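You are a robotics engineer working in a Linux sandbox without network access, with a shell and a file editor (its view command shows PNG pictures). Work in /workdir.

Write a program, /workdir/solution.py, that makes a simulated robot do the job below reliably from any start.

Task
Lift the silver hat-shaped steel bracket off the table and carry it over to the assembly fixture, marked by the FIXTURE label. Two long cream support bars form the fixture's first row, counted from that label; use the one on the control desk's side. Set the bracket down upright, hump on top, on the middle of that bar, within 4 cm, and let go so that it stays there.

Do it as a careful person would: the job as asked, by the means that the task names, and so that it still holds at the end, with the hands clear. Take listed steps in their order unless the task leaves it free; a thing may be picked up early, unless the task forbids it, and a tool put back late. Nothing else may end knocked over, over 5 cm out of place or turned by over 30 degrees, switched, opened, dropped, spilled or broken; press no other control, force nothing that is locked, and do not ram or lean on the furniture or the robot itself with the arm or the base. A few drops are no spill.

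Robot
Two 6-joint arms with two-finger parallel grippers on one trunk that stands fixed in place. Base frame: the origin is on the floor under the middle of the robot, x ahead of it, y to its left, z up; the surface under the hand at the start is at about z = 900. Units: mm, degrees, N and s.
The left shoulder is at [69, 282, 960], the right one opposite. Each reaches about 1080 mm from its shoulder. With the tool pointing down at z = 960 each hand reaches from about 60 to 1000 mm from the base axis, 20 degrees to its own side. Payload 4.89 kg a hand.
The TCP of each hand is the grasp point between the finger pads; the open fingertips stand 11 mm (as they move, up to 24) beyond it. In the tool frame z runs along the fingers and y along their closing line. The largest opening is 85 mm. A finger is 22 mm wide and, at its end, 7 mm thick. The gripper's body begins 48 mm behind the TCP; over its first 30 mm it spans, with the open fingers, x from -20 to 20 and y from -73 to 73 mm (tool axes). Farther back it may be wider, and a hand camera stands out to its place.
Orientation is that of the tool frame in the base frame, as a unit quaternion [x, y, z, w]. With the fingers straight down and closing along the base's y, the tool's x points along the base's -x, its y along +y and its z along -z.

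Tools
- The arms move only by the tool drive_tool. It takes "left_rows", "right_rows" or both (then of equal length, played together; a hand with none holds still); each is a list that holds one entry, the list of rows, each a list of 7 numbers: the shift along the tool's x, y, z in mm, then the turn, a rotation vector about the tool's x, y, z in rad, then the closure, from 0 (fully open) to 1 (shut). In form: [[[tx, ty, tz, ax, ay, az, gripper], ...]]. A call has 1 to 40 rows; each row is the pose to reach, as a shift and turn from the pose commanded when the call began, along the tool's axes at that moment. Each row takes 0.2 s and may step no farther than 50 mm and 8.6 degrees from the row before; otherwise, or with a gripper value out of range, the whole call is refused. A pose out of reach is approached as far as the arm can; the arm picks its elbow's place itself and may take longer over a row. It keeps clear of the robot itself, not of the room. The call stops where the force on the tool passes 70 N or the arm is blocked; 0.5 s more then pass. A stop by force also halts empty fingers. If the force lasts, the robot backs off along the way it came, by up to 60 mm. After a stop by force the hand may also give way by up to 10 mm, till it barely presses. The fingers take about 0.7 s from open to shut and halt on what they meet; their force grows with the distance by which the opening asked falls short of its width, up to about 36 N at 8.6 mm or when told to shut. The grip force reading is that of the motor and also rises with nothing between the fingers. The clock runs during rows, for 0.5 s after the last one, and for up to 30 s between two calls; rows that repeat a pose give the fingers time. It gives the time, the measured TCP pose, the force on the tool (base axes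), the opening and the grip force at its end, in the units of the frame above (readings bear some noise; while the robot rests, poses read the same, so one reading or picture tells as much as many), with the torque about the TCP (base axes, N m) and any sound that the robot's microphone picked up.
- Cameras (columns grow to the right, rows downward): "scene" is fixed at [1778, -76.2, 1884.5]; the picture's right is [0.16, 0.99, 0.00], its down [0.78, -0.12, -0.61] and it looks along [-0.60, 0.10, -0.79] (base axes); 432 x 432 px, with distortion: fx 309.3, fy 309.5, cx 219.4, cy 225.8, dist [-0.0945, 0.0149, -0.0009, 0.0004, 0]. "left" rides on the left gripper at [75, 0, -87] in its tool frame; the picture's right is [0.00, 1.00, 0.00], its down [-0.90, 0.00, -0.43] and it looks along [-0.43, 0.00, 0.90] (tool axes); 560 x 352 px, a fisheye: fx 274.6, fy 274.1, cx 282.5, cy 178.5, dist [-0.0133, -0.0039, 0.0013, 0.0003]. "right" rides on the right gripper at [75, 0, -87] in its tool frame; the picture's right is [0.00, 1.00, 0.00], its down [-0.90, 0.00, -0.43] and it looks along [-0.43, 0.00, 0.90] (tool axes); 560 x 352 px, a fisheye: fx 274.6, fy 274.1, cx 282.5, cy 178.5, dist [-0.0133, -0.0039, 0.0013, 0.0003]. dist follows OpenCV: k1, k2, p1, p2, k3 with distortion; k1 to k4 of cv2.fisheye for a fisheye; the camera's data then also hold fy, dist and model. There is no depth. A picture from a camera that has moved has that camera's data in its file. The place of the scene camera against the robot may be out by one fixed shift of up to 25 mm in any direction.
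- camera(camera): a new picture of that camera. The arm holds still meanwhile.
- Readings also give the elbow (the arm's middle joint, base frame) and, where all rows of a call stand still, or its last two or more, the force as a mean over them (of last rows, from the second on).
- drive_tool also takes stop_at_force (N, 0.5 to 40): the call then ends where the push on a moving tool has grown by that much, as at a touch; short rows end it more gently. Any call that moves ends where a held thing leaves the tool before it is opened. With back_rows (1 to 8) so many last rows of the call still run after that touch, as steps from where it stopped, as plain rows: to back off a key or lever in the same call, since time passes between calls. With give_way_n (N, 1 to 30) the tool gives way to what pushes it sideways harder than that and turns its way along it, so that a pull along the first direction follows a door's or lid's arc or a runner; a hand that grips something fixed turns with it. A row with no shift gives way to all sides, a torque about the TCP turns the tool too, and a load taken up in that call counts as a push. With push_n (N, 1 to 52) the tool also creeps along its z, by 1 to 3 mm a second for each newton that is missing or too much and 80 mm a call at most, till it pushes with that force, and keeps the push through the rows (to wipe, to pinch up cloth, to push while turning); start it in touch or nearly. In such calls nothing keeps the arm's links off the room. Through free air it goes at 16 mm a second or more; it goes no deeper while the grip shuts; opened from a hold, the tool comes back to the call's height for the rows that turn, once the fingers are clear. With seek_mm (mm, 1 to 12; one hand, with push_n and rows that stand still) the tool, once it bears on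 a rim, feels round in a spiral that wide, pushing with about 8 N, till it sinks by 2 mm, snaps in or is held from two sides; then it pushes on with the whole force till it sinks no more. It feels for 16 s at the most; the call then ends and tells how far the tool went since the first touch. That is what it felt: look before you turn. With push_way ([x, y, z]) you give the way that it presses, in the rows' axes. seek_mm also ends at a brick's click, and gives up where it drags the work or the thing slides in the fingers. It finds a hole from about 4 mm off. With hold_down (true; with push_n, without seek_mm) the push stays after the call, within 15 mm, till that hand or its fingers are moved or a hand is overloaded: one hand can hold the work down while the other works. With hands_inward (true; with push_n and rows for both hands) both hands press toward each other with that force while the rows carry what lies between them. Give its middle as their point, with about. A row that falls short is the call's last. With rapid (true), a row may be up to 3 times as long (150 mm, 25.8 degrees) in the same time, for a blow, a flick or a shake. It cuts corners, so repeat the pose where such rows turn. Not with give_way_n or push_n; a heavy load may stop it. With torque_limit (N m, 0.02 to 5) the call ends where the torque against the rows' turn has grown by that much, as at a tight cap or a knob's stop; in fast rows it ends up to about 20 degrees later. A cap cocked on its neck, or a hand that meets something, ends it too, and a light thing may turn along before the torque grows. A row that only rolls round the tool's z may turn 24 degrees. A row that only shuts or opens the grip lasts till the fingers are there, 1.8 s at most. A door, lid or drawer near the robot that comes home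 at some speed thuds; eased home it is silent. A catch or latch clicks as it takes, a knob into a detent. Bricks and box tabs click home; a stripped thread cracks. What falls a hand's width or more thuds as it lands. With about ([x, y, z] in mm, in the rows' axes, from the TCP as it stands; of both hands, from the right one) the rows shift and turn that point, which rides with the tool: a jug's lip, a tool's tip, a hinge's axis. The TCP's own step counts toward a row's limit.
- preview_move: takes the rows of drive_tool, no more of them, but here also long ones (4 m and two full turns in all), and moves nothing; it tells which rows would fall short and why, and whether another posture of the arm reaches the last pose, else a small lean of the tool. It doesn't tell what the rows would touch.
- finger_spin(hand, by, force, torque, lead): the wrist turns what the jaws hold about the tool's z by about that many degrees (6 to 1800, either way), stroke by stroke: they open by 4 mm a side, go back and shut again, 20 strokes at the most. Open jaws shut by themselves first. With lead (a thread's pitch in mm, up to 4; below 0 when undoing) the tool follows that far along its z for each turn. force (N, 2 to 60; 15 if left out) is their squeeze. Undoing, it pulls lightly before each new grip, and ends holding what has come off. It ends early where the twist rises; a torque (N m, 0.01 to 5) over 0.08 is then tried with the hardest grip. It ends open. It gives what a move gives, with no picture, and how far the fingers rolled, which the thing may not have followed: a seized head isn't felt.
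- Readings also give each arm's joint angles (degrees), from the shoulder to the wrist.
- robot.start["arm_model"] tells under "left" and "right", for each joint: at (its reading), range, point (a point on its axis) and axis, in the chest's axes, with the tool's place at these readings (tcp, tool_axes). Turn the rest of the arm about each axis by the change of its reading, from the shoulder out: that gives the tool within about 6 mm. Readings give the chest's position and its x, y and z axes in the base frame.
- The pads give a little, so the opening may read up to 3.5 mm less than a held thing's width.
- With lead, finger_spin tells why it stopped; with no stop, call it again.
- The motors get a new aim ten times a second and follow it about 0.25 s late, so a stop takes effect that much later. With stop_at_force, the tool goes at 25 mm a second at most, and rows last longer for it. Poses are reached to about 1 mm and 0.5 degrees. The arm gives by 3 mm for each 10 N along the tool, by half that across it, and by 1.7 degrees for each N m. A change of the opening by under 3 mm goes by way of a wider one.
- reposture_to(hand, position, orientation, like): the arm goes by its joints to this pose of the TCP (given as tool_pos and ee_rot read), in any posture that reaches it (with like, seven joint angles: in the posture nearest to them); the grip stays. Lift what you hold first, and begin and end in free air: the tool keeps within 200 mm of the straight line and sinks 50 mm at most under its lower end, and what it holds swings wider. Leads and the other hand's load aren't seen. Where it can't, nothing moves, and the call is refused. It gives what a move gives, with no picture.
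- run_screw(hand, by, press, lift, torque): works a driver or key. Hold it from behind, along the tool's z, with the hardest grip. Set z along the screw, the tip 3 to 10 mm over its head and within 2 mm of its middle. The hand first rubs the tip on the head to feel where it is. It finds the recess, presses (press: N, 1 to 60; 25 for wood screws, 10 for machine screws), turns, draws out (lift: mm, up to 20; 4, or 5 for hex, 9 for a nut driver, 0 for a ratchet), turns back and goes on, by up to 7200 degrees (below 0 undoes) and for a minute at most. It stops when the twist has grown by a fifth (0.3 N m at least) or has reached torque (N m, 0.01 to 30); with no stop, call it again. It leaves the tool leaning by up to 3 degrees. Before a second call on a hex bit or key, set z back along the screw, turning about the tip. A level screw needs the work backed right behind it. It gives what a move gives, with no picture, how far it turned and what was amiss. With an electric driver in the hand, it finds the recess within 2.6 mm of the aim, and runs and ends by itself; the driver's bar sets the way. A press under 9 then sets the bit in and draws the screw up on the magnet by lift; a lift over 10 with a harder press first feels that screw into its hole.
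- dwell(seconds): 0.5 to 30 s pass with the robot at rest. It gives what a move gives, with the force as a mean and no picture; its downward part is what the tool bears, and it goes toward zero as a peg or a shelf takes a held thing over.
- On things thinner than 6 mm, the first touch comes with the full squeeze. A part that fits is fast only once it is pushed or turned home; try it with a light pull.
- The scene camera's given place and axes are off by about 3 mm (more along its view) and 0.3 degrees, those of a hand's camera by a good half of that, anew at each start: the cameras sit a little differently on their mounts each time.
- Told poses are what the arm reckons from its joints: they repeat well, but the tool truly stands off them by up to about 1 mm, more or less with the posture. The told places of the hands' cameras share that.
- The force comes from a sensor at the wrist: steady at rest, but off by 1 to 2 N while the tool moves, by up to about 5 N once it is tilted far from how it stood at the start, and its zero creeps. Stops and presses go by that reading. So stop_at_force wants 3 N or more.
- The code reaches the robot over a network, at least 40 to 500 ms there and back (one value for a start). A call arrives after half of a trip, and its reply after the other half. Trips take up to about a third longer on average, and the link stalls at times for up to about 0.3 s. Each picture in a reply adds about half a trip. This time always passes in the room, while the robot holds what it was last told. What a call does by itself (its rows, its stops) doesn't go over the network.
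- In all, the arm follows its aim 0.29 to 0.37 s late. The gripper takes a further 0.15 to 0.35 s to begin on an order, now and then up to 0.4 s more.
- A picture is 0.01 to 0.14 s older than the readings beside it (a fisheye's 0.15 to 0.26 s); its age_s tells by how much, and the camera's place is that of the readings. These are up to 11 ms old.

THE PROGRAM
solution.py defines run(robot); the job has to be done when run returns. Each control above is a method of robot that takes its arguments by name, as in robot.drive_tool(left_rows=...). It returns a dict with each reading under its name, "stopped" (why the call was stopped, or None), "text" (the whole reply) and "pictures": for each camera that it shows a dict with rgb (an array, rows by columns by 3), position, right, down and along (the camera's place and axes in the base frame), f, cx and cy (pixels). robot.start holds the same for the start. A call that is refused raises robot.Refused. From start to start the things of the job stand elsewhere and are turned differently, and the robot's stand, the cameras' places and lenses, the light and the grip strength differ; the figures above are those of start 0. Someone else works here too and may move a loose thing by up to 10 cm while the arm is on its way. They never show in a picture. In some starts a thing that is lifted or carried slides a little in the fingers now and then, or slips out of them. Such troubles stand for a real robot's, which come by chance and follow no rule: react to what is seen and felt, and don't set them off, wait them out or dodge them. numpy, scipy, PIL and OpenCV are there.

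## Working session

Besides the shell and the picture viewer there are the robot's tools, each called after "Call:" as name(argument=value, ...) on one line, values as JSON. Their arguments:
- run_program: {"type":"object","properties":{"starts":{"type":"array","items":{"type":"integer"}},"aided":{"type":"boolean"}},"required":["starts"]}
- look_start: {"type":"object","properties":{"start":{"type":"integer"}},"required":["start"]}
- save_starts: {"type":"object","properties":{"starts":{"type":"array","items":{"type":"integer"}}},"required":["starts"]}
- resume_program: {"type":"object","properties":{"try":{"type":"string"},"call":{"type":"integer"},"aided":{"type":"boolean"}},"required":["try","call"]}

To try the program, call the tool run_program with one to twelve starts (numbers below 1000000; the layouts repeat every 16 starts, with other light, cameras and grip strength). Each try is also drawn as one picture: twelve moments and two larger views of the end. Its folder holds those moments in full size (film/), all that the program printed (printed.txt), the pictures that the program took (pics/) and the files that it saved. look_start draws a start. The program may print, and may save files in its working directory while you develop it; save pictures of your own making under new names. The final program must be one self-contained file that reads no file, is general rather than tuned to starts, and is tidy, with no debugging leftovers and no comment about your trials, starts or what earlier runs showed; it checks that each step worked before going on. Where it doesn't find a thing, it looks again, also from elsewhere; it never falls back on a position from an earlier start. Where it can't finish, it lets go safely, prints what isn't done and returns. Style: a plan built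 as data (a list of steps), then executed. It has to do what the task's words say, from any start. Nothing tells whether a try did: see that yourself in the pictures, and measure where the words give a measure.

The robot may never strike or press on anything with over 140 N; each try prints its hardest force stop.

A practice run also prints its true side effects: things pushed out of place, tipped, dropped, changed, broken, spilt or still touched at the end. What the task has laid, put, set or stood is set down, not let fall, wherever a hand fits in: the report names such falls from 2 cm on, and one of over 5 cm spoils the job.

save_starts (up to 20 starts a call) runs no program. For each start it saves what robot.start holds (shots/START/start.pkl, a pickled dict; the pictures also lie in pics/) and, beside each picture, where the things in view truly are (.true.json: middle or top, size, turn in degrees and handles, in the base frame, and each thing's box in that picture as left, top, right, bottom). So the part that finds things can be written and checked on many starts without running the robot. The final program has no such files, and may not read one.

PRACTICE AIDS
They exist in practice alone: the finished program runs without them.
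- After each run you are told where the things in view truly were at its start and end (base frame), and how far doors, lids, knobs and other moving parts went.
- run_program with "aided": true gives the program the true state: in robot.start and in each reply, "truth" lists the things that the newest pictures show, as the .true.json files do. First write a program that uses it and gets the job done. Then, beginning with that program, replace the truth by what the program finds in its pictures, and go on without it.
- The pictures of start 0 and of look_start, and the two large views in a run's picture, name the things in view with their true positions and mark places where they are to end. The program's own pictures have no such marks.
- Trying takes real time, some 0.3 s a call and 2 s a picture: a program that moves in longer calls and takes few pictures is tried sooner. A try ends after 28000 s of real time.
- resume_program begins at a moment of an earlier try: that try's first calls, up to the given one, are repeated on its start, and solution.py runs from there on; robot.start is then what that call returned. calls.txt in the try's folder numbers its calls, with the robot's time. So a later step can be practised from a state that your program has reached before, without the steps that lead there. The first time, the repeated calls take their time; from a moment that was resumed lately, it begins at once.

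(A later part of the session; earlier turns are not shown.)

Call:
run_program(starts=[100,101,102,103,104,105,106,107,108,109,110,111])

```text
start 100: the program ran to its end; ended at 60 s after 43 calls; force stops 0; side effects: none; picture: runs/019_start100/film.png
truly, at the start (base frame, mm): silver hat bracket middle [225.0, 8.0, 911.0], turned -108.0 degrees; assembly fixture top [1020.0, 130.0, 970.0], turned -90.0 degrees; front right clamp arm middle [720.0, -233.0, 1136.0], turned to 115.0 degrees (shut 0.0, open 115.0); fixture clamp switch middle [483.0, -340.0, 988.0], turned to 0.0 degrees (shut 0.0, open 90.0); main switch middle [575.0, -340.0, 988.0], turned to 90.0 degrees (shut 0.0, open 90.0); far clamp switch middle [575.0, -440.0, 988.0], turned to 90.0 degrees (shut 0.0, open 90.0); gun test button middle [483.0, -440.0, 983.0], slid to -0.0 (shut 0.0, open 4.0); black hat bracket middle [310.0, -243.0, 911.0], turned -90.0 degrees; emergency stop button middle [575.0, -540.0, 1001.0], slid to 0.0 (shut 0.0, open 8.0); reset button middle [483.0, -540.0, 983.0], slid to -0.0 (shut 0.0, open 4.0); front left clamp arm middle [720.0, 492.0, 1136.0], turned to 115.0 degrees (shut 0.0, open 115.0)
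truly, at the end (base frame, mm): silver hat bracket middle [721.0, -54.0, 987.0], turned -90.0 degrees; assembly fixture top [1020.0, 130.0, 970.0], turned -90.0 degrees; front right clamp arm middle [720.0, -233.0, 1136.0], turned to 115.0 degrees (shut 0.0, open 115.0); black hat bracket middle [310.0, -243.0, 911.0], turned -90.0 degrees
truly, parts that move: front right clamp arm turns from 0 (shut) to 115 (open) degrees: 115 at the start, 115 to 115 on the way, 115 at the end; fixture clamp switch turns from 0 (shut) to 90 (open) degrees: 0 at the start, 0 to 0 on the way, 0 at the end; main switch turns from 0 (shut) to 90 (open) degrees: 90 at the start, 90 to 90 on the way, 90 at the end; far clamp switch turns from 0 (shut) to 90 (open) degrees: 90 at the start, 90 to 90 on the way, 90 at the end; gun test button slides from 0 (shut) to 4 (open) mm: -0 at the start, -0 to -0 on the way, -0 at the end; emergency stop button slides from 0 (shut) to 8 (open) mm: 0 at the start, 0 to 0 on the way, 0 at the end; reset button slides from 0 (shut) to 4 (open) mm: -0 at the start, -0 to -0 on the way, -0 at the end; front left clamp arm turns from 0 (shut) to 115 (open) degrees: 115 at the start, 115 to 115 on the way, 115 at the end
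The bracket stands upright on the bar, 1 mm from its middle.
Done.

start 101: the program ran to its end; ended at 58 s after 44 calls; force stops 0; side effects: none; picture: runs/019_start101/film.png
truly, at the start (base frame, mm): silver hat bracket middle [218.0, -16.0, 911.0], turned 44.0 degrees; assembly fixture top [1020.0, 130.0, 970.0], turned -90.0 degrees; fixture clamp switch middle [483.0, -340.0, 988.0], turned to 0.0 degrees (shut 0.0, open 90.0); front right clamp arm middle [720.0, -233.0, 1136.0], turned to 115.0 degrees (shut 0.0, open 115.0); main switch middle [575.0, -340.0, 988.0], turned to 90.0 degrees (shut 0.0, open 90.0); gun test button middle [483.0, -440.0, 983.0], slid to -0.0 (shut 0.0, open 4.0); far clamp switch middle [575.0, -440.0, 988.0], turned to 90.0 degrees (shut 0.0, open 90.0); emergency stop button middle [575.0, -540.0, 1001.0], slid to 0.0 (shut 0.0, open 8.0); reset button middle [483.0, -540.0, 983.0], slid to -0.0 (shut 0.0, open 4.0); black hat bracket middle [310.0, -54.0, 911.0], turned -90.0 degrees; air valve lever middle [530.0, -641.0, 1069.0], turned to 90.0 degrees (shut 0.0, open 90.0)
truly, at the end (base frame, mm): silver hat bracket middle [721.0, -59.0, 987.0], turned -90.0 degrees; assembly fixture top [1020.0, 130.0, 970.0], turned -90.0 degrees; black hat bracket middle [310.0, -54.0, 911.0], turned -90.0 degrees; front right clamp arm middle [720.0, -233.0, 1136.0], turned to 115.0 degrees (shut 0.0, open 115.0)
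truly, parts that move: fixture clamp switch turns from 0 (shut) to 90 (open) degrees: 0 at the start, 0 to 0 on the way, 0 at the end; front right clamp arm turns from 0 (shut) to 115 (open) degrees: 115 at the start, 115 to 115 on the way, 115 at the end; main switch turns from 0 (shut) to 90 (open) degrees: 90 at the start, 90 to 90 on the way, 90 at the end; gun test button slides from 0 (shut) to 4 (open) mm: -0 at the start, -0 to -0 on the way, -0 at the end; far clamp switch turns from 0 (shut) to 90 (open) degrees: 90 at the start, 90 to 90 on the way, 90 at the end; emergency stop button slides from 0 (shut) to 8 (open) mm: 0 at the start, 0 to 0 on the way, 0 at the end; reset button slides from 0 (shut) to 4 (open) mm: -0 at the start, -0 to -0 on the way, -0 at the end; air valve lever turns from 0 (shut) to 90 (open) degrees: 90 at the start, 90 to 90 on the way, 90 at the end
The bracket stands upright on the bar, 3 mm from its middle.
Done.

start 102: the program ran to its end; ended at 65 s after 43 calls; force stops 0; side effects: none; picture: runs/019_start102/film.png
truly, at the start (base frame, mm): silver hat bracket middle [273.0, 104.0, 911.0], turned -61.0 degrees; assembly fixture top [1020.0, 180.0, 970.0], turned -90.0 degrees; fixture clamp switch middle [483.0, -290.0, 988.0], turned to 0.0 degrees (shut 0.0, open 90.0); front right clamp arm middle [720.0, -182.0, 1136.0], turned to 115.0 degrees (shut 0.0, open 115.0); main switch middle [575.0, -290.0, 988.0], turned to 90.0 degrees (shut 0.0, open 90.0); black hat bracket middle [384.0, -120.0, 911.0], turned -90.0 degrees; gun test button middle [483.0, -390.0, 983.0], slid to -0.0 (shut 0.0, open 4.0); far clamp switch middle [575.0, -390.0, 988.0], turned to 90.0 degrees (shut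 0.0, open 90.0); front left clamp arm middle [720.0, 542.0, 1136.0], turned to 115.0 degrees (shut 0.0, open 115.0); reset button middle [483.0, -490.0, 983.0], slid to -0.0 (shut 0.0, open 4.0); emergency stop button middle [575.0, -490.0, 1001.0], slid to 0.0 (shut 0.0, open 8.0)
truly, at the end (base frame, mm): silver hat bracket middle [721.0, -6.0, 987.0], turned -90.0 degrees; assembly fixture top [1020.0, 180.0, 970.0], turned -90.0 degrees; black hat bracket middle [384.0, -120.0, 911.0], turned -90.0 degrees; front right clamp arm middle [720.0, -182.0, 1136.0], turned to 115.0 degrees (shut 0.0, open 115.0)
truly, parts that move: fixture clamp switch turns from 0 (shut) to 90 (open) degrees: 0 at the start, 0 to 0 on the way, 0 at the end; front right clamp arm turns from 0 (shut) to 115 (open) degrees: 115 at the start, 115 to 115 on the way, 115 at the end; main switch turns from 0 (shut) to 90 (open) degrees: 90 at the start, 90 to 90 on the way, 90 at the end; gun test button slides from 0 (shut) to 4 (open) mm: -0 at the start, -0 to -0 on the way, -0 at the end; far clamp switch turns from 0 (shut) to 90 (open) degrees: 90 at the start, 90 to 90 on the way, 90 at the end; front left clamp arm turns from 0 (shut) to 115 (open) degrees: 115 at the start, 115 to 115 on the way, 115 at the end; reset button slides from 0 (shut) to 4 (open) mm: -0 at the start, -0 to -0 on the way, -0 at the end; emergency stop button slides from 0 (shut) to 8 (open) mm: 0 at the start, 0 to 0 on the way, 0 at the end
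The bracket stands upright on the bar, 1 mm from its middle.
Done.

start 103: the program ran to its end; ended at 86 s after 64 calls; force stops 0; side effects: none; picture: runs/019_start103/film.png
truly, at the start (base frame, mm): silver hat bracket middle [414.0, 7.0, 911.0], turned 149.0 degrees; assembly fixture top [1020.0, 130.0, 970.0], turned -90.0 degrees; front right clamp arm middle [720.0, -233.0, 1136.0], turned to 115.0 degrees (shut 0.0, open 115.0); main switch middle [575.0, -340.0, 988.0], turned to 90.0 degrees (shut 0.0, open 90.0); fixture clamp switch middle [483.0, -340.0, 988.0], turned to 0.0 degrees (shut 0.0, open 90.0); far clamp switch middle [575.0, -440.0, 988.0], turned to 90.0 degrees (shut 0.0, open 90.0); gun test button middle [483.0, -440.0, 983.0], slid to -0.0 (shut 0.0, open 4.0); emergency stop button middle [575.0, -540.0, 1001.0], slid to 0.0 (shut 0.0, open 8.0); reset button middle [483.0, -540.0, 983.0], slid to -0.0 (shut 0.0, open 4.0); air valve lever middle [530.0, -641.0, 1069.0], turned to 90.0 degrees (shut 0.0, open 90.0); sponge middle [850.0, -370.0, 916.0]; black hat bracket middle [310.0, -39.0, 911.0], turned -90.0 degrees; degreaser bottle middle [820.0, -610.0, 1035.0], turned 110.0 degrees; front left clamp arm middle [720.0, 492.0, 1136.0], turned to 115.0 degrees (shut 0.0, open 115.0); degreaser bottle trigger middle [832.0, -645.0, 1125.0], turned to -0.0 degrees (shut 0.0, open 20.0)
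truly, at the end (base frame, mm): silver hat bracket middle [721.0, -56.0, 987.0], turned 90.0 degrees; assembly fixture top [1020.0, 130.0, 970.0], turned -90.0 degrees; black hat bracket middle [310.0, -39.0, 911.0], turned -90.0 degrees; front right clamp arm middle [720.0, -233.0, 1136.0], turned to 115.0 degrees (shut 0.0, open 115.0)
truly, parts that move: front right clamp arm turns from 0 (shut) to 115 (open) degrees: 115 at the start, 115 to 115 on the way, 115 at the end; main switch turns from 0 (shut) to 90 (open) degrees: 90 at the start, 90 to 90 on the way, 90 at the end; fixture clamp switch turns from 0 (shut) to 90 (open) degrees: 0 at the start, 0 to 0 on the way, 0 at the end; far clamp switch turns from 0 (shut) to 90 (open) degrees: 90 at the start, 90 to 90 on the way, 90 at the end; gun test button slides from 0 (shut) to 4 (open) mm: -0 at the start, -0 to -0 on the way, -0 at the end; emergency stop button slides from 0 (shut) to 8 (open) mm: 0 at the start, 0 to 0 on the way, 0 at the end; reset button slides from 0 (shut) to 4 (open) mm: -0 at the start, -0 to -0 on the way, -0 at the end; air valve lever turns from 0 (shut) to 90 (open) degrees: 90 at the start, 90 to 90 on the way, 90 at the end
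carry the bracket: stopped in row 9 (left hand): the held thing left the tool; the commanded pose is now the measured one
The bracket stands upright on the bar, 1 mm from its middle.
Done.

start 104: the program ran to its end; ended at 63 s after 43 calls; force stops 0; side effects: none; picture: runs/019_start104/film.png
truly, at the start (base frame, mm): silver hat bracket middle [408.0, -255.0, 911.0], turned 76.0 degrees; assembly fixture top [1020.0, 130.0, 970.0], turned -90.0 degrees; fixture clamp switch middle [483.0, -340.0, 988.0], turned to 0.0 degrees (shut 0.0, open 90.0); gun test button middle [483.0, -440.0, 983.0], slid to -0.0 (shut 0.0, open 4.0); main switch middle [575.0, -340.0, 988.0], turned to 90.0 degrees (shut 0.0, open 90.0); far clamp switch middle [575.0, -440.0, 988.0], turned to 90.0 degrees (shut 0.0, open 90.0); reset button middle [483.0, -540.0, 983.0], slid to -0.0 (shut 0.0, open 4.0); emergency stop button middle [575.0, -540.0, 1001.0], slid to 0.0 (shut 0.0, open 8.0); front right clamp arm middle [720.0, -232.0, 1136.0], turned to 115.0 degrees (shut 0.0, open 115.0); black hat bracket middle [310.0, -289.0, 911.0], turned -90.0 degrees; air valve lever middle [530.0, -641.0, 1069.0], turned to 90.0 degrees (shut 0.0, open 90.0); gauge needle middle [488.0, -736.0, 1032.0], turned to 27.1 degrees (shut -135.0, open 135.0)
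truly, at the end (base frame, mm): silver hat bracket middle [721.0, -51.0, 987.0], turned 90.0 degrees; assembly fixture top [1020.0, 130.0, 970.0], turned -90.0 degrees; front right clamp arm middle [720.0, -232.0, 1136.0], turned to 115.0 degrees (shut 0.0, open 115.0)
truly, parts that move: fixture clamp switch turns from 0 (shut) to 90 (open) degrees: 0 at the start, 0 to 0 on the way, 0 at the end; gun test button slides from 0 (shut) to 4 (open) mm: -0 at the start, -0 to -0 on the way, -0 at the end; main switch turns from 0 (shut) to 90 (open) degrees: 90 at the start, 90 to 90 on the way, 90 at the end; far clamp switch turns from 0 (shut) to 90 (open) degrees: 90 at the start, 90 to 90 on the way, 90 at the end; reset button slides from 0 (shut) to 4 (open) mm: -0 at the start, -0 to -0 on the way, -0 at the end; emergency stop button slides from 0 (shut) to 8 (open) mm: 0 at the start, 0 to 0 on the way, 0 at the end; front right clamp arm turns from 0 (shut) to 115 (open) degrees: 115 at the start, 115 to 115 on the way, 115 at the end; air valve lever turns from 0 (shut) to 90 (open) degrees: 90 at the start, 90 to 90 on the way, 90 at the end
The bracket stands upright on the bar, 3 mm from its middle.
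Done.

start 105: the program ran to its end; ended at 59 s after 44 calls; force stops 0; side effects: none; picture: runs/019_start105/film.png
truly, at the start (base frame, mm): silver hat bracket middle [205.0, -54.0, 911.0], turned -138.0 degrees; assembly fixture top [1020.0, 130.0, 970.0], turned -90.0 degrees; front right clamp arm middle [720.0, -233.0, 1136.0], turned to 115.0 degrees (shut 0.0, open 115.0); fixture clamp switch middle [483.0, -340.0, 988.0], turned to 0.0 degrees (shut 0.0, open 90.0); main switch middle [575.0, -340.0, 988.0], turned to 90.0 degrees (shut 0.0, open 90.0); gun test button middle [483.0, -440.0, 983.0], slid to -0.0 (shut 0.0, open 4.0); far clamp switch middle [575.0, -440.0, 988.0], turned to 90.0 degrees (shut 0.0, open 90.0); black hat bracket middle [310.0, -304.0, 911.0], turned -90.0 degrees; emergency stop button middle [575.0, -540.0, 1001.0], slid to 0.0 (shut 0.0, open 8.0); reset button middle [483.0, -540.0, 983.0], slid to -0.0 (shut 0.0, open 4.0); air valve lever middle [530.0, -641.0, 1069.0], turned to 90.0 degrees (shut 0.0, open 90.0); sponge middle [850.0, -370.0, 916.0]; front left clamp arm middle [720.0, 492.0, 1136.0], turned to 115.0 degrees (shut 0.0, open 115.0)
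truly, at the end (base frame, mm): silver hat bracket middle [721.0, -55.0, 987.0], turned 90.0 degrees; assembly fixture top [1020.0, 130.0, 970.0], turned -90.0 degrees; front right clamp arm middle [720.0, -233.0, 1136.0], turned to 115.0 degrees (shut 0.0, open 115.0)
truly, parts that move: front right clamp arm turns from 0 (shut) to 115 (open) degrees: 115 at the start, 115 to 115 on the way, 115 at the end; fixture clamp switch turns from 0 (shut) to 90 (open) degrees: 0 at the start, 0 to 0 on the way, 0 at the end; main switch turns from 0 (shut) to 90 (open) degrees: 90 at the start, 90 to 90 on the way, 90 at the end; gun test button slides from 0 (shut) to 4 (open) mm: -0 at the start, -0 to -0 on the way, -0 at the end; far clamp switch turns from 0 (shut) to 90 (open) degrees: 90 at the start, 90 to 90 on the way, 90 at the end; emergency stop button slides from 0 (shut) to 8 (open) mm: 0 at the start, 0 to 0 on the way, 0 at the end; reset button slides from 0 (shut) to 4 (open) mm: -0 at the start, -0 to -0 on the way, -0 at the end; air valve lever turns from 0 (shut) to 90 (open) degrees: 90 at the start, 90 to 90 on the way, 90 at the end
The bracket stands upright on the bar, 1 mm from its middle.
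Done.

start 106: the program ran to its end; ended at 80 s after 64 calls; force stops 0; side effects: none; picture: runs/019_start106/film.png
truly, at the start (base frame, mm): silver hat bracket middle [370.0, 76.0, 911.0], turned -39.0 degrees; assembly fixture top [1020.0, 130.0, 970.0], turned -90.0 degrees; front right clamp arm middle [720.0, -233.0, 1136.0], turned to 115.0 degrees (shut 0.0, open 115.0); fixture clamp switch middle [483.0, -340.0, 988.0], turned to 0.0 degrees (shut 0.0, open 90.0); main switch middle [575.0, -340.0, 988.0], turned to 90.0 degrees (shut 0.0, open 90.0); gun test button middle [483.0, -440.0, 983.0], slid to -0.0 (shut 0.0, open 4.0); far clamp switch middle [575.0, -440.0, 988.0], turned to 90.0 degrees (shut 0.0, open 90.0); front left clamp arm middle [720.0, 492.0, 1136.0], turned to 115.0 degrees (shut 0.0, open 115.0); emergency stop button middle [575.0, -540.0, 1001.0], slid to 0.0 (shut 0.0, open 8.0); reset button middle [483.0, -540.0, 983.0], slid to -0.0 (shut 0.0, open 4.0); black hat bracket middle [310.0, -32.0, 911.0], turned -90.0 degrees; air valve lever middle [530.0, -641.0, 1069.0], turned to 90.0 degrees (shut 0.0, open 90.0)
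truly, at the end (base frame, mm): silver hat bracket middle [719.0, -55.0, 987.0], turned -90.0 degrees; assembly fixture top [1020.0, 130.0, 970.0], turned -90.0 degrees; black hat bracket middle [310.0, -32.0, 911.0], turned -90.0 degrees; front right clamp arm middle [720.0, -233.0, 1136.0], turned to 115.0 degrees (shut 0.0, open 115.0)
truly, parts that move: front right clamp arm turns from 0 (shut) to 115 (open) degrees: 115 at the start, 115 to 115 on the way, 115 at the end; fixture clamp switch turns from 0 (shut) to 90 (open) degrees: 0 at the start, 0 to 0 on the way, 0 at the end; main switch turns from 0 (shut) to 90 (open) degrees: 90 at the start, 90 to 90 on the way, 90 at the end; gun test button slides from 0 (shut) to 4 (open) mm: -0 at the start, -0 to -0 on the way, -0 at the end; far clamp switch turns from 0 (shut) to 90 (open) degrees: 90 at the start, 90 to 90 on the way, 90 at the end; front left clamp arm turns from 0 (shut) to 115 (open) degrees: 115 at the start, 115 to 115 on the way, 115 at the end; emergency stop button slides from 0 (shut) to 8 (open) mm: 0 at the start, 0 to 0 on the way, 0 at the end; reset button slides from 0 (shut) to 4 (open) mm: -0 at the start, -0 to -0 on the way, -0 at the end
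reach for the bracket: the bracket is no longer where it was
The bracket stands upright on the bar, 1 mm from its middle.
Done.

start 107: the program ran to its end; ended at 121 s after 100 calls; force stops 0; side effects: none; picture: runs/019_start107/film.png
truly, at the start (base frame, mm): silver hat bracket middle [355.0, -81.0, 911.0], turned 161.0 degrees; assembly fixture top [1020.0, 130.0, 970.0], turned -90.0 degrees; fixture clamp switch middle [483.0, -340.0, 988.0], turned to 0.0 degrees (shut 0.0, open 90.0); main switch middle [575.0, -340.0, 988.0], turned to 90.0 degrees (shut 0.0, open 90.0); gun test button middle [483.0, -440.0, 983.0], slid to -0.0 (shut 0.0, open 4.0); far clamp switch middle [575.0, -440.0, 988.0], turned to 90.0 degrees (shut 0.0, open 90.0); front right clamp arm middle [720.0, -233.0, 1136.0], turned to 115.0 degrees (shut 0.0, open 115.0); emergency stop button middle [575.0, -540.0, 1001.0], slid to 0.0 (shut 0.0, open 8.0); reset button middle [483.0, -540.0, 983.0], slid to -0.0 (shut 0.0, open 4.0); air valve lever middle [530.0, -641.0, 1069.0], turned to 90.0 degrees (shut 0.0, open 90.0); black hat bracket middle [232.0, -170.0, 911.0], turned -90.0 degrees; sponge middle [850.0, -370.0, 916.0]; gauge needle middle [488.0, -737.0, 1032.0], turned to 27.1 degrees (shut -135.0, open 135.0); degreaser bottle middle [820.0, -610.0, 1035.0], turned 110.0 degrees; degreaser bottle trigger middle [832.0, -645.0, 1125.0], turned to -0.0 degrees (shut 0.0, open 20.0)
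truly, at the end (base frame, mm): silver hat bracket middle [718.0, -53.0, 987.0], turned 90.0 degrees; assembly fixture top [1020.0, 130.0, 970.0], turned -90.0 degrees; front right clamp arm middle [720.0, -233.0, 1136.0], turned to 115.0 degrees (shut 0.0, open 115.0); black hat bracket middle [232.0, -170.0, 911.0], turned -90.0 degrees
truly, parts that move: fixture clamp switch turns from 0 (shut) to 90 (open) degrees: 0 at the start, 0 to 0 on the way, 0 at the end; main switch turns from 0 (shut) to 90 (open) degrees: 90 at the start, 90 to 90 on the way, 90 at the end; gun test button slides from 0 (shut) to 4 (open) mm: -0 at the start, -0 to -0 on the way, -0 at the end; far clamp switch turns from 0 (shut) to 90 (open) degrees: 90 at the start, 90 to 90 on the way, 90 at the end; front right clamp arm turns from 0 (shut) to 115 (open) degrees: 115 at the start, 115 to 115 on the way, 115 at the end; emergency stop button slides from 0 (shut) to 8 (open) mm: 0 at the start, 0 to 0 on the way, 0 at the end; reset button slides from 0 (shut) to 4 (open) mm: -0 at the start, -0 to -0 on the way, -0 at the end; air valve lever turns from 0 (shut) to 90 (open) degrees: 90 at the start, 90 to 90 on the way, 90 at the end
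reach for the bracket: the bracket is no longer where it was
carry the bracket: stopped in row 10 (left hand): the held thing left the tool; the commanded pose is now the measured one
carry the bracket: stopped in row 3 (left hand): the held thing left the tool; the commanded pose is now the measured one
The bracket stands upright on the bar, 2 mm from its middle.
Done.

start 108: the program ran to its end; ended at 72 s after 43 calls; force stops 0; side effects: none; picture: runs/019_start108/film.png
truly, at the start (base frame, mm): silver hat bracket middle [511.0, -34.0, 911.0], turned -75.0 degrees; assembly fixture top [1120.0, 230.0, 970.0], turned -90.0 degrees; black hat bracket middle [410.0, -133.0, 911.0], turned -90.0 degrees; fixture clamp switch middle [583.0, -240.0, 988.0], turned to 0.0 degrees (shut 0.0, open 90.0); gun test button middle [583.0, -340.0, 983.0], slid to -0.0 (shut 0.0, open 4.0); main switch middle [675.0, -240.0, 988.0], turned to 90.0 degrees (shut 0.0, open 90.0); front left clamp arm middle [820.0, 592.0, 1136.0], turned to 115.0 degrees (shut 0.0, open 115.0)
truly, at the end (base frame, mm): silver hat bracket middle [820.0, 45.0, 987.0], turned -90.0 degrees; assembly fixture top [1120.0, 230.0, 970.0], turned -90.0 degrees; front right clamp arm middle [820.0, -132.0, 1136.0], turned to 115.0 degrees (shut 0.0, open 115.0); black hat bracket middle [410.0, -133.0, 911.0], turned -90.0 degrees
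truly, parts that move: fixture clamp switch turns from 0 (shut) to 90 (open) degrees: 0 at the start, 0 to 0 on the way, 0 at the end; gun test button slides from 0 (shut) to 4 (open) mm: -0 at the start, -0 to -0 on the way, -0 at the end; main switch turns from 0 (shut) to 90 (open) degrees: 90 at the start, 90 to 90 on the way, 90 at the end; front left clamp arm turns from 0 (shut) to 115 (open) degrees: 115 at the start, 115 to 115 on the way, 115 at the end; front right clamp arm turns from 0 (shut) to 115 (open) degrees: 115 at the start, 115 to 115 on the way, 115 at the end; far clamp switch turns from 0 (shut) to 90 (open) degrees: 90 at the start, 90 to 90 on the way, 90 at the end; reset button slides from 0 (shut) to 4 (open) mm: -0 at the start, -0 to -0 on the way, -0 at the end; emergency stop button slides from 0 (shut) to 8 (open) mm: 0 at the start, 0 to 0 on the way, 0 at the end
The bracket stands upright on the bar, 1 mm from its middle.
Done.

start 109: the program ran to its end; ended at 166 s after 100 calls; force stops 0; side effects: none; picture: runs/019_start109/film.png
truly, at the start (base frame, mm): silver hat bracket middle [263.0, 1.0, 911.0], turned -96.0 degrees; assembly fixture top [1020.0, 130.0, 970.0], turned -90.0 degrees; front right clamp arm middle [720.0, -232.0, 1136.0], turned to 115.0 degrees (shut 0.0, open 115.0); fixture clamp switch middle [483.0, -340.0, 988.0], turned to 0.0 degrees (shut 0.0, open 90.0); main switch middle [575.0, -340.0, 988.0], turned to 90.0 degrees (shut 0.0, open 90.0); black hat bracket middle [310.0, -127.0, 911.0], turned -90.0 degrees; gun test button middle [483.0, -440.0, 983.0], slid to -0.0 (shut 0.0, open 4.0); far clamp switch middle [575.0, -440.0, 988.0], turned to 90.0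 degrees (shut 0.0, open 90.0); front left clamp arm middle [720.0, 492.0, 1136.0], turned to 115.0 degrees (shut 0.0, open 115.0)
truly, at the end (base frame, mm): silver hat bracket middle [718.0, -51.0, 987.0], turned -90.0 degrees; assembly fixture top [1020.0, 130.0, 970.0], turned -90.0 degrees; black hat bracket middle [310.0, -127.0, 911.0], turned -90.0 degrees; front right clamp arm middle [720.0, -232.0, 1136.0], turned to 115.0 degrees (shut 0.0, open 115.0)
truly, parts that move: front right clamp arm turns from 0 (shut) to 115 (open) degrees: 115 at the start, 115 to 115 on the way, 115 at the end; fixture clamp switch turns from 0 (shut) to 90 (open) degrees: 0 at the start, 0 to 0 on the way, 0 at the end; main switch turns from 0 (shut) to 90 (open) degrees: 90 at the start, 90 to 90 on the way, 90 at the end; gun test button slides from 0 (shut) to 4 (open) mm: -0 at the start, -0 to -0 on the way, -0 at the end; far clamp switch turns from 0 (shut) to 90 (open) degrees: 90 at the start, 90 to 90 on the way, 90 at the end; front left clamp arm turns from 0 (shut) to 115 (open) degrees: 115 at the start, 115 to 115 on the way, 115 at the end; emergency stop button slides from 0 (shut) to 8 (open) mm: 0 at the start, 0 to 0 on the way, 0 at the end; middle right clamp arm turns from 0 (shut) to 115 (open) degrees: 115 at the start, 115 to 115 on the way, 115 at the end
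carry the bracket: stopped in row 9 (left hand): the held thing left the tool; the commanded pose is now the measured one
reach for the bracket: the bracket is no longer where it was
carry the bracket: stopped in row 13 (left hand): the held thing left the tool; the commanded pose is now the measured one
The bracket stands upright on the bar, 1 mm from its middle.
Done.

start 110: the program ran to its end; ended at 57 s after 43 calls; force stops 0; side effects: none; picture: runs/019_start110/film.png
truly, at the start (base frame, mm): silver hat bracket middle [240.0, -1.0, 911.0], turned -129.0 degrees; assembly fixture top [1020.0, 180.0, 970.0], turned -90.0 degrees; fixture clamp switch middle [483.0, -290.0, 988.0], turned to 0.0 degrees (shut 0.0, open 90.0); front right clamp arm middle [720.0, -182.0, 1136.0], turned to 115.0 degrees (shut 0.0, open 115.0); main switch middle [575.0, -290.0, 988.0], turned to 90.0 degrees (shut 0.0, open 90.0); black hat bracket middle [385.0, -120.0, 911.0], turned -90.0 degrees; gun test button middle [483.0, -390.0, 983.0], slid to -0.0 (shut 0.0, open 4.0); far clamp switch middle [575.0, -390.0, 988.0], turned to 90.0 degrees (shut 0.0, open 90.0); front left clamp arm middle [720.0, 542.0, 1136.0], turned to 115.0 degrees (shut 0.0, open 115.0); reset button middle [483.0, -490.0, 983.0], slid to -0.0 (shut 0.0, open 4.0); emergency stop button middle [575.0, -490.0, 1001.0], slid to 0.0 (shut 0.0, open 8.0)
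truly, at the end (base frame, mm): silver hat bracket middle [720.0, -3.0, 987.0], turned -90.0 degrees; assembly fixture top [1020.0, 180.0, 970.0], turned -90.0 degrees; black hat bracket middle [385.0, -120.0, 911.0], turned -90.0 degrees; front right clamp arm middle [720.0, -182.0, 1136.0], turned to 115.0 degrees (shut 0.0, open 115.0)
truly, parts that move: fixture clamp switch turns from 0 (shut) to 90 (open) degrees: 0 at the start, 0 to 0 on the way, 0 at the end; front right clamp arm turns from 0 (shut) to 115 (open) degrees: 115 at the start, 115 to 115 on the way, 115 at the end; main switch turns from 0 (shut) to 90 (open) degrees: 90 at the start, 90 to 90 on the way, 90 at the end; gun test button slides from 0 (shut) to 4 (open) mm: -0 at the start, -0 to -0 on the way, -0 at the end; far clamp switch turns from 0 (shut) to 90 (open) degrees: 90 at the start, 90 to 90 on the way, 90 at the end; front left clamp arm turns from 0 (shut) to 115 (open) degrees: 115 at the start, 115 to 115 on the way, 115 at the end; reset button slides from 0 (shut) to 4 (open) mm: -0 at the start, -0 to -0 on the way, -0 at the end; emergency stop button slides from 0 (shut) to 8 (open) mm: 0 at the start, 0 to 0 on the way, 0 at the end
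The bracket stands upright on the bar, 1 mm from its middle.
Done.

start 111: the program ran to its end; ended at 81 s after 65 calls; force stops 0; side effects: none; picture: runs/019_start111/film.png
truly, at the start (base frame, mm): silver hat bracket middle [322.0, 53.0, 911.0], turned -168.0 degrees; assembly fixture top [1020.0, 80.0, 970.0], turned -90.0 degrees; front right clamp arm middle [720.0, -283.0, 1136.0], turned to 115.0 degrees (shut 0.0, open 115.0); fixture clamp switch middle [483.0, -390.0, 988.0], turned to 0.0 degrees (shut 0.0, open 90.0); main switch middle [575.0, -390.0, 988.0], turned to 90.0 degrees (shut 0.0, open 90.0); black hat bracket middle [388.0, -220.0, 911.0], turned -90.0 degrees; front left clamp arm middle [720.0, 442.0, 1136.0], turned to 115.0 degrees (shut 0.0, open 115.0); far clamp switch middle [575.0, -490.0, 988.0], turned to 90.0 degrees (shut 0.0, open 90.0); gun test button middle [483.0, -490.0, 983.0], slid to -0.0 (shut 0.0, open 4.0); emergency stop button middle [575.0, -590.0, 1001.0], slid to 0.0 (shut 0.0, open 8.0); reset button middle [483.0, -590.0, 983.0], slid to -0.0 (shut 0.0, open 4.0)
truly, at the end (base frame, mm): silver hat bracket middle [721.0, -105.0, 987.0], turned 90.0 degrees; assembly fixture top [1020.0, 80.0, 970.0], turned -90.0 degrees; black hat bracket middle [388.0, -220.0, 911.0], turned -90.0 degrees; front right clamp arm middle [720.0, -283.0, 1136.0], turned to 115.0 degrees (shut 0.0, open 115.0)
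truly, parts that move: front right clamp arm turns from 0 (shut) to 115 (open) degrees: 115 at the start, 115 to 115 on the way, 115 at the end; fixture clamp switch turns from 0 (shut) to 90 (open) degrees: 0 at the start, 0 to 0 on the way, 0 at the end; main switch turns from 0 (shut) to 90 (open) degrees: 90 at the start, 90 to 90 on the way, 90 at the end; front left clamp arm turns from 0 (shut) to 115 (open) degrees: 115 at the start, 115 to 115 on the way, 115 at the end; far clamp switch turns from 0 (shut) to 90 (open) degrees: 90 at the start, 90 to 90 on the way, 90 at the end; gun test button slides from 0 (shut) to 4 (open) mm: -0 at the start, -0 to -0 on the way, -0 at the end; emergency stop button slides from 0 (shut) to 8 (open) mm: 0 at the start, 0 to 0 on the way, 0 at the end; reset button slides from 0 (shut) to 4 (open) mm: -0 at the start, -0 to -0 on the way, -0 at the end
carry the bracket: stopped in row 8 (left hand): the held thing left the tool; the commanded pose is now the measured one
The bracket stands upright on the bar, 2 mm from its middle.
Done.
```

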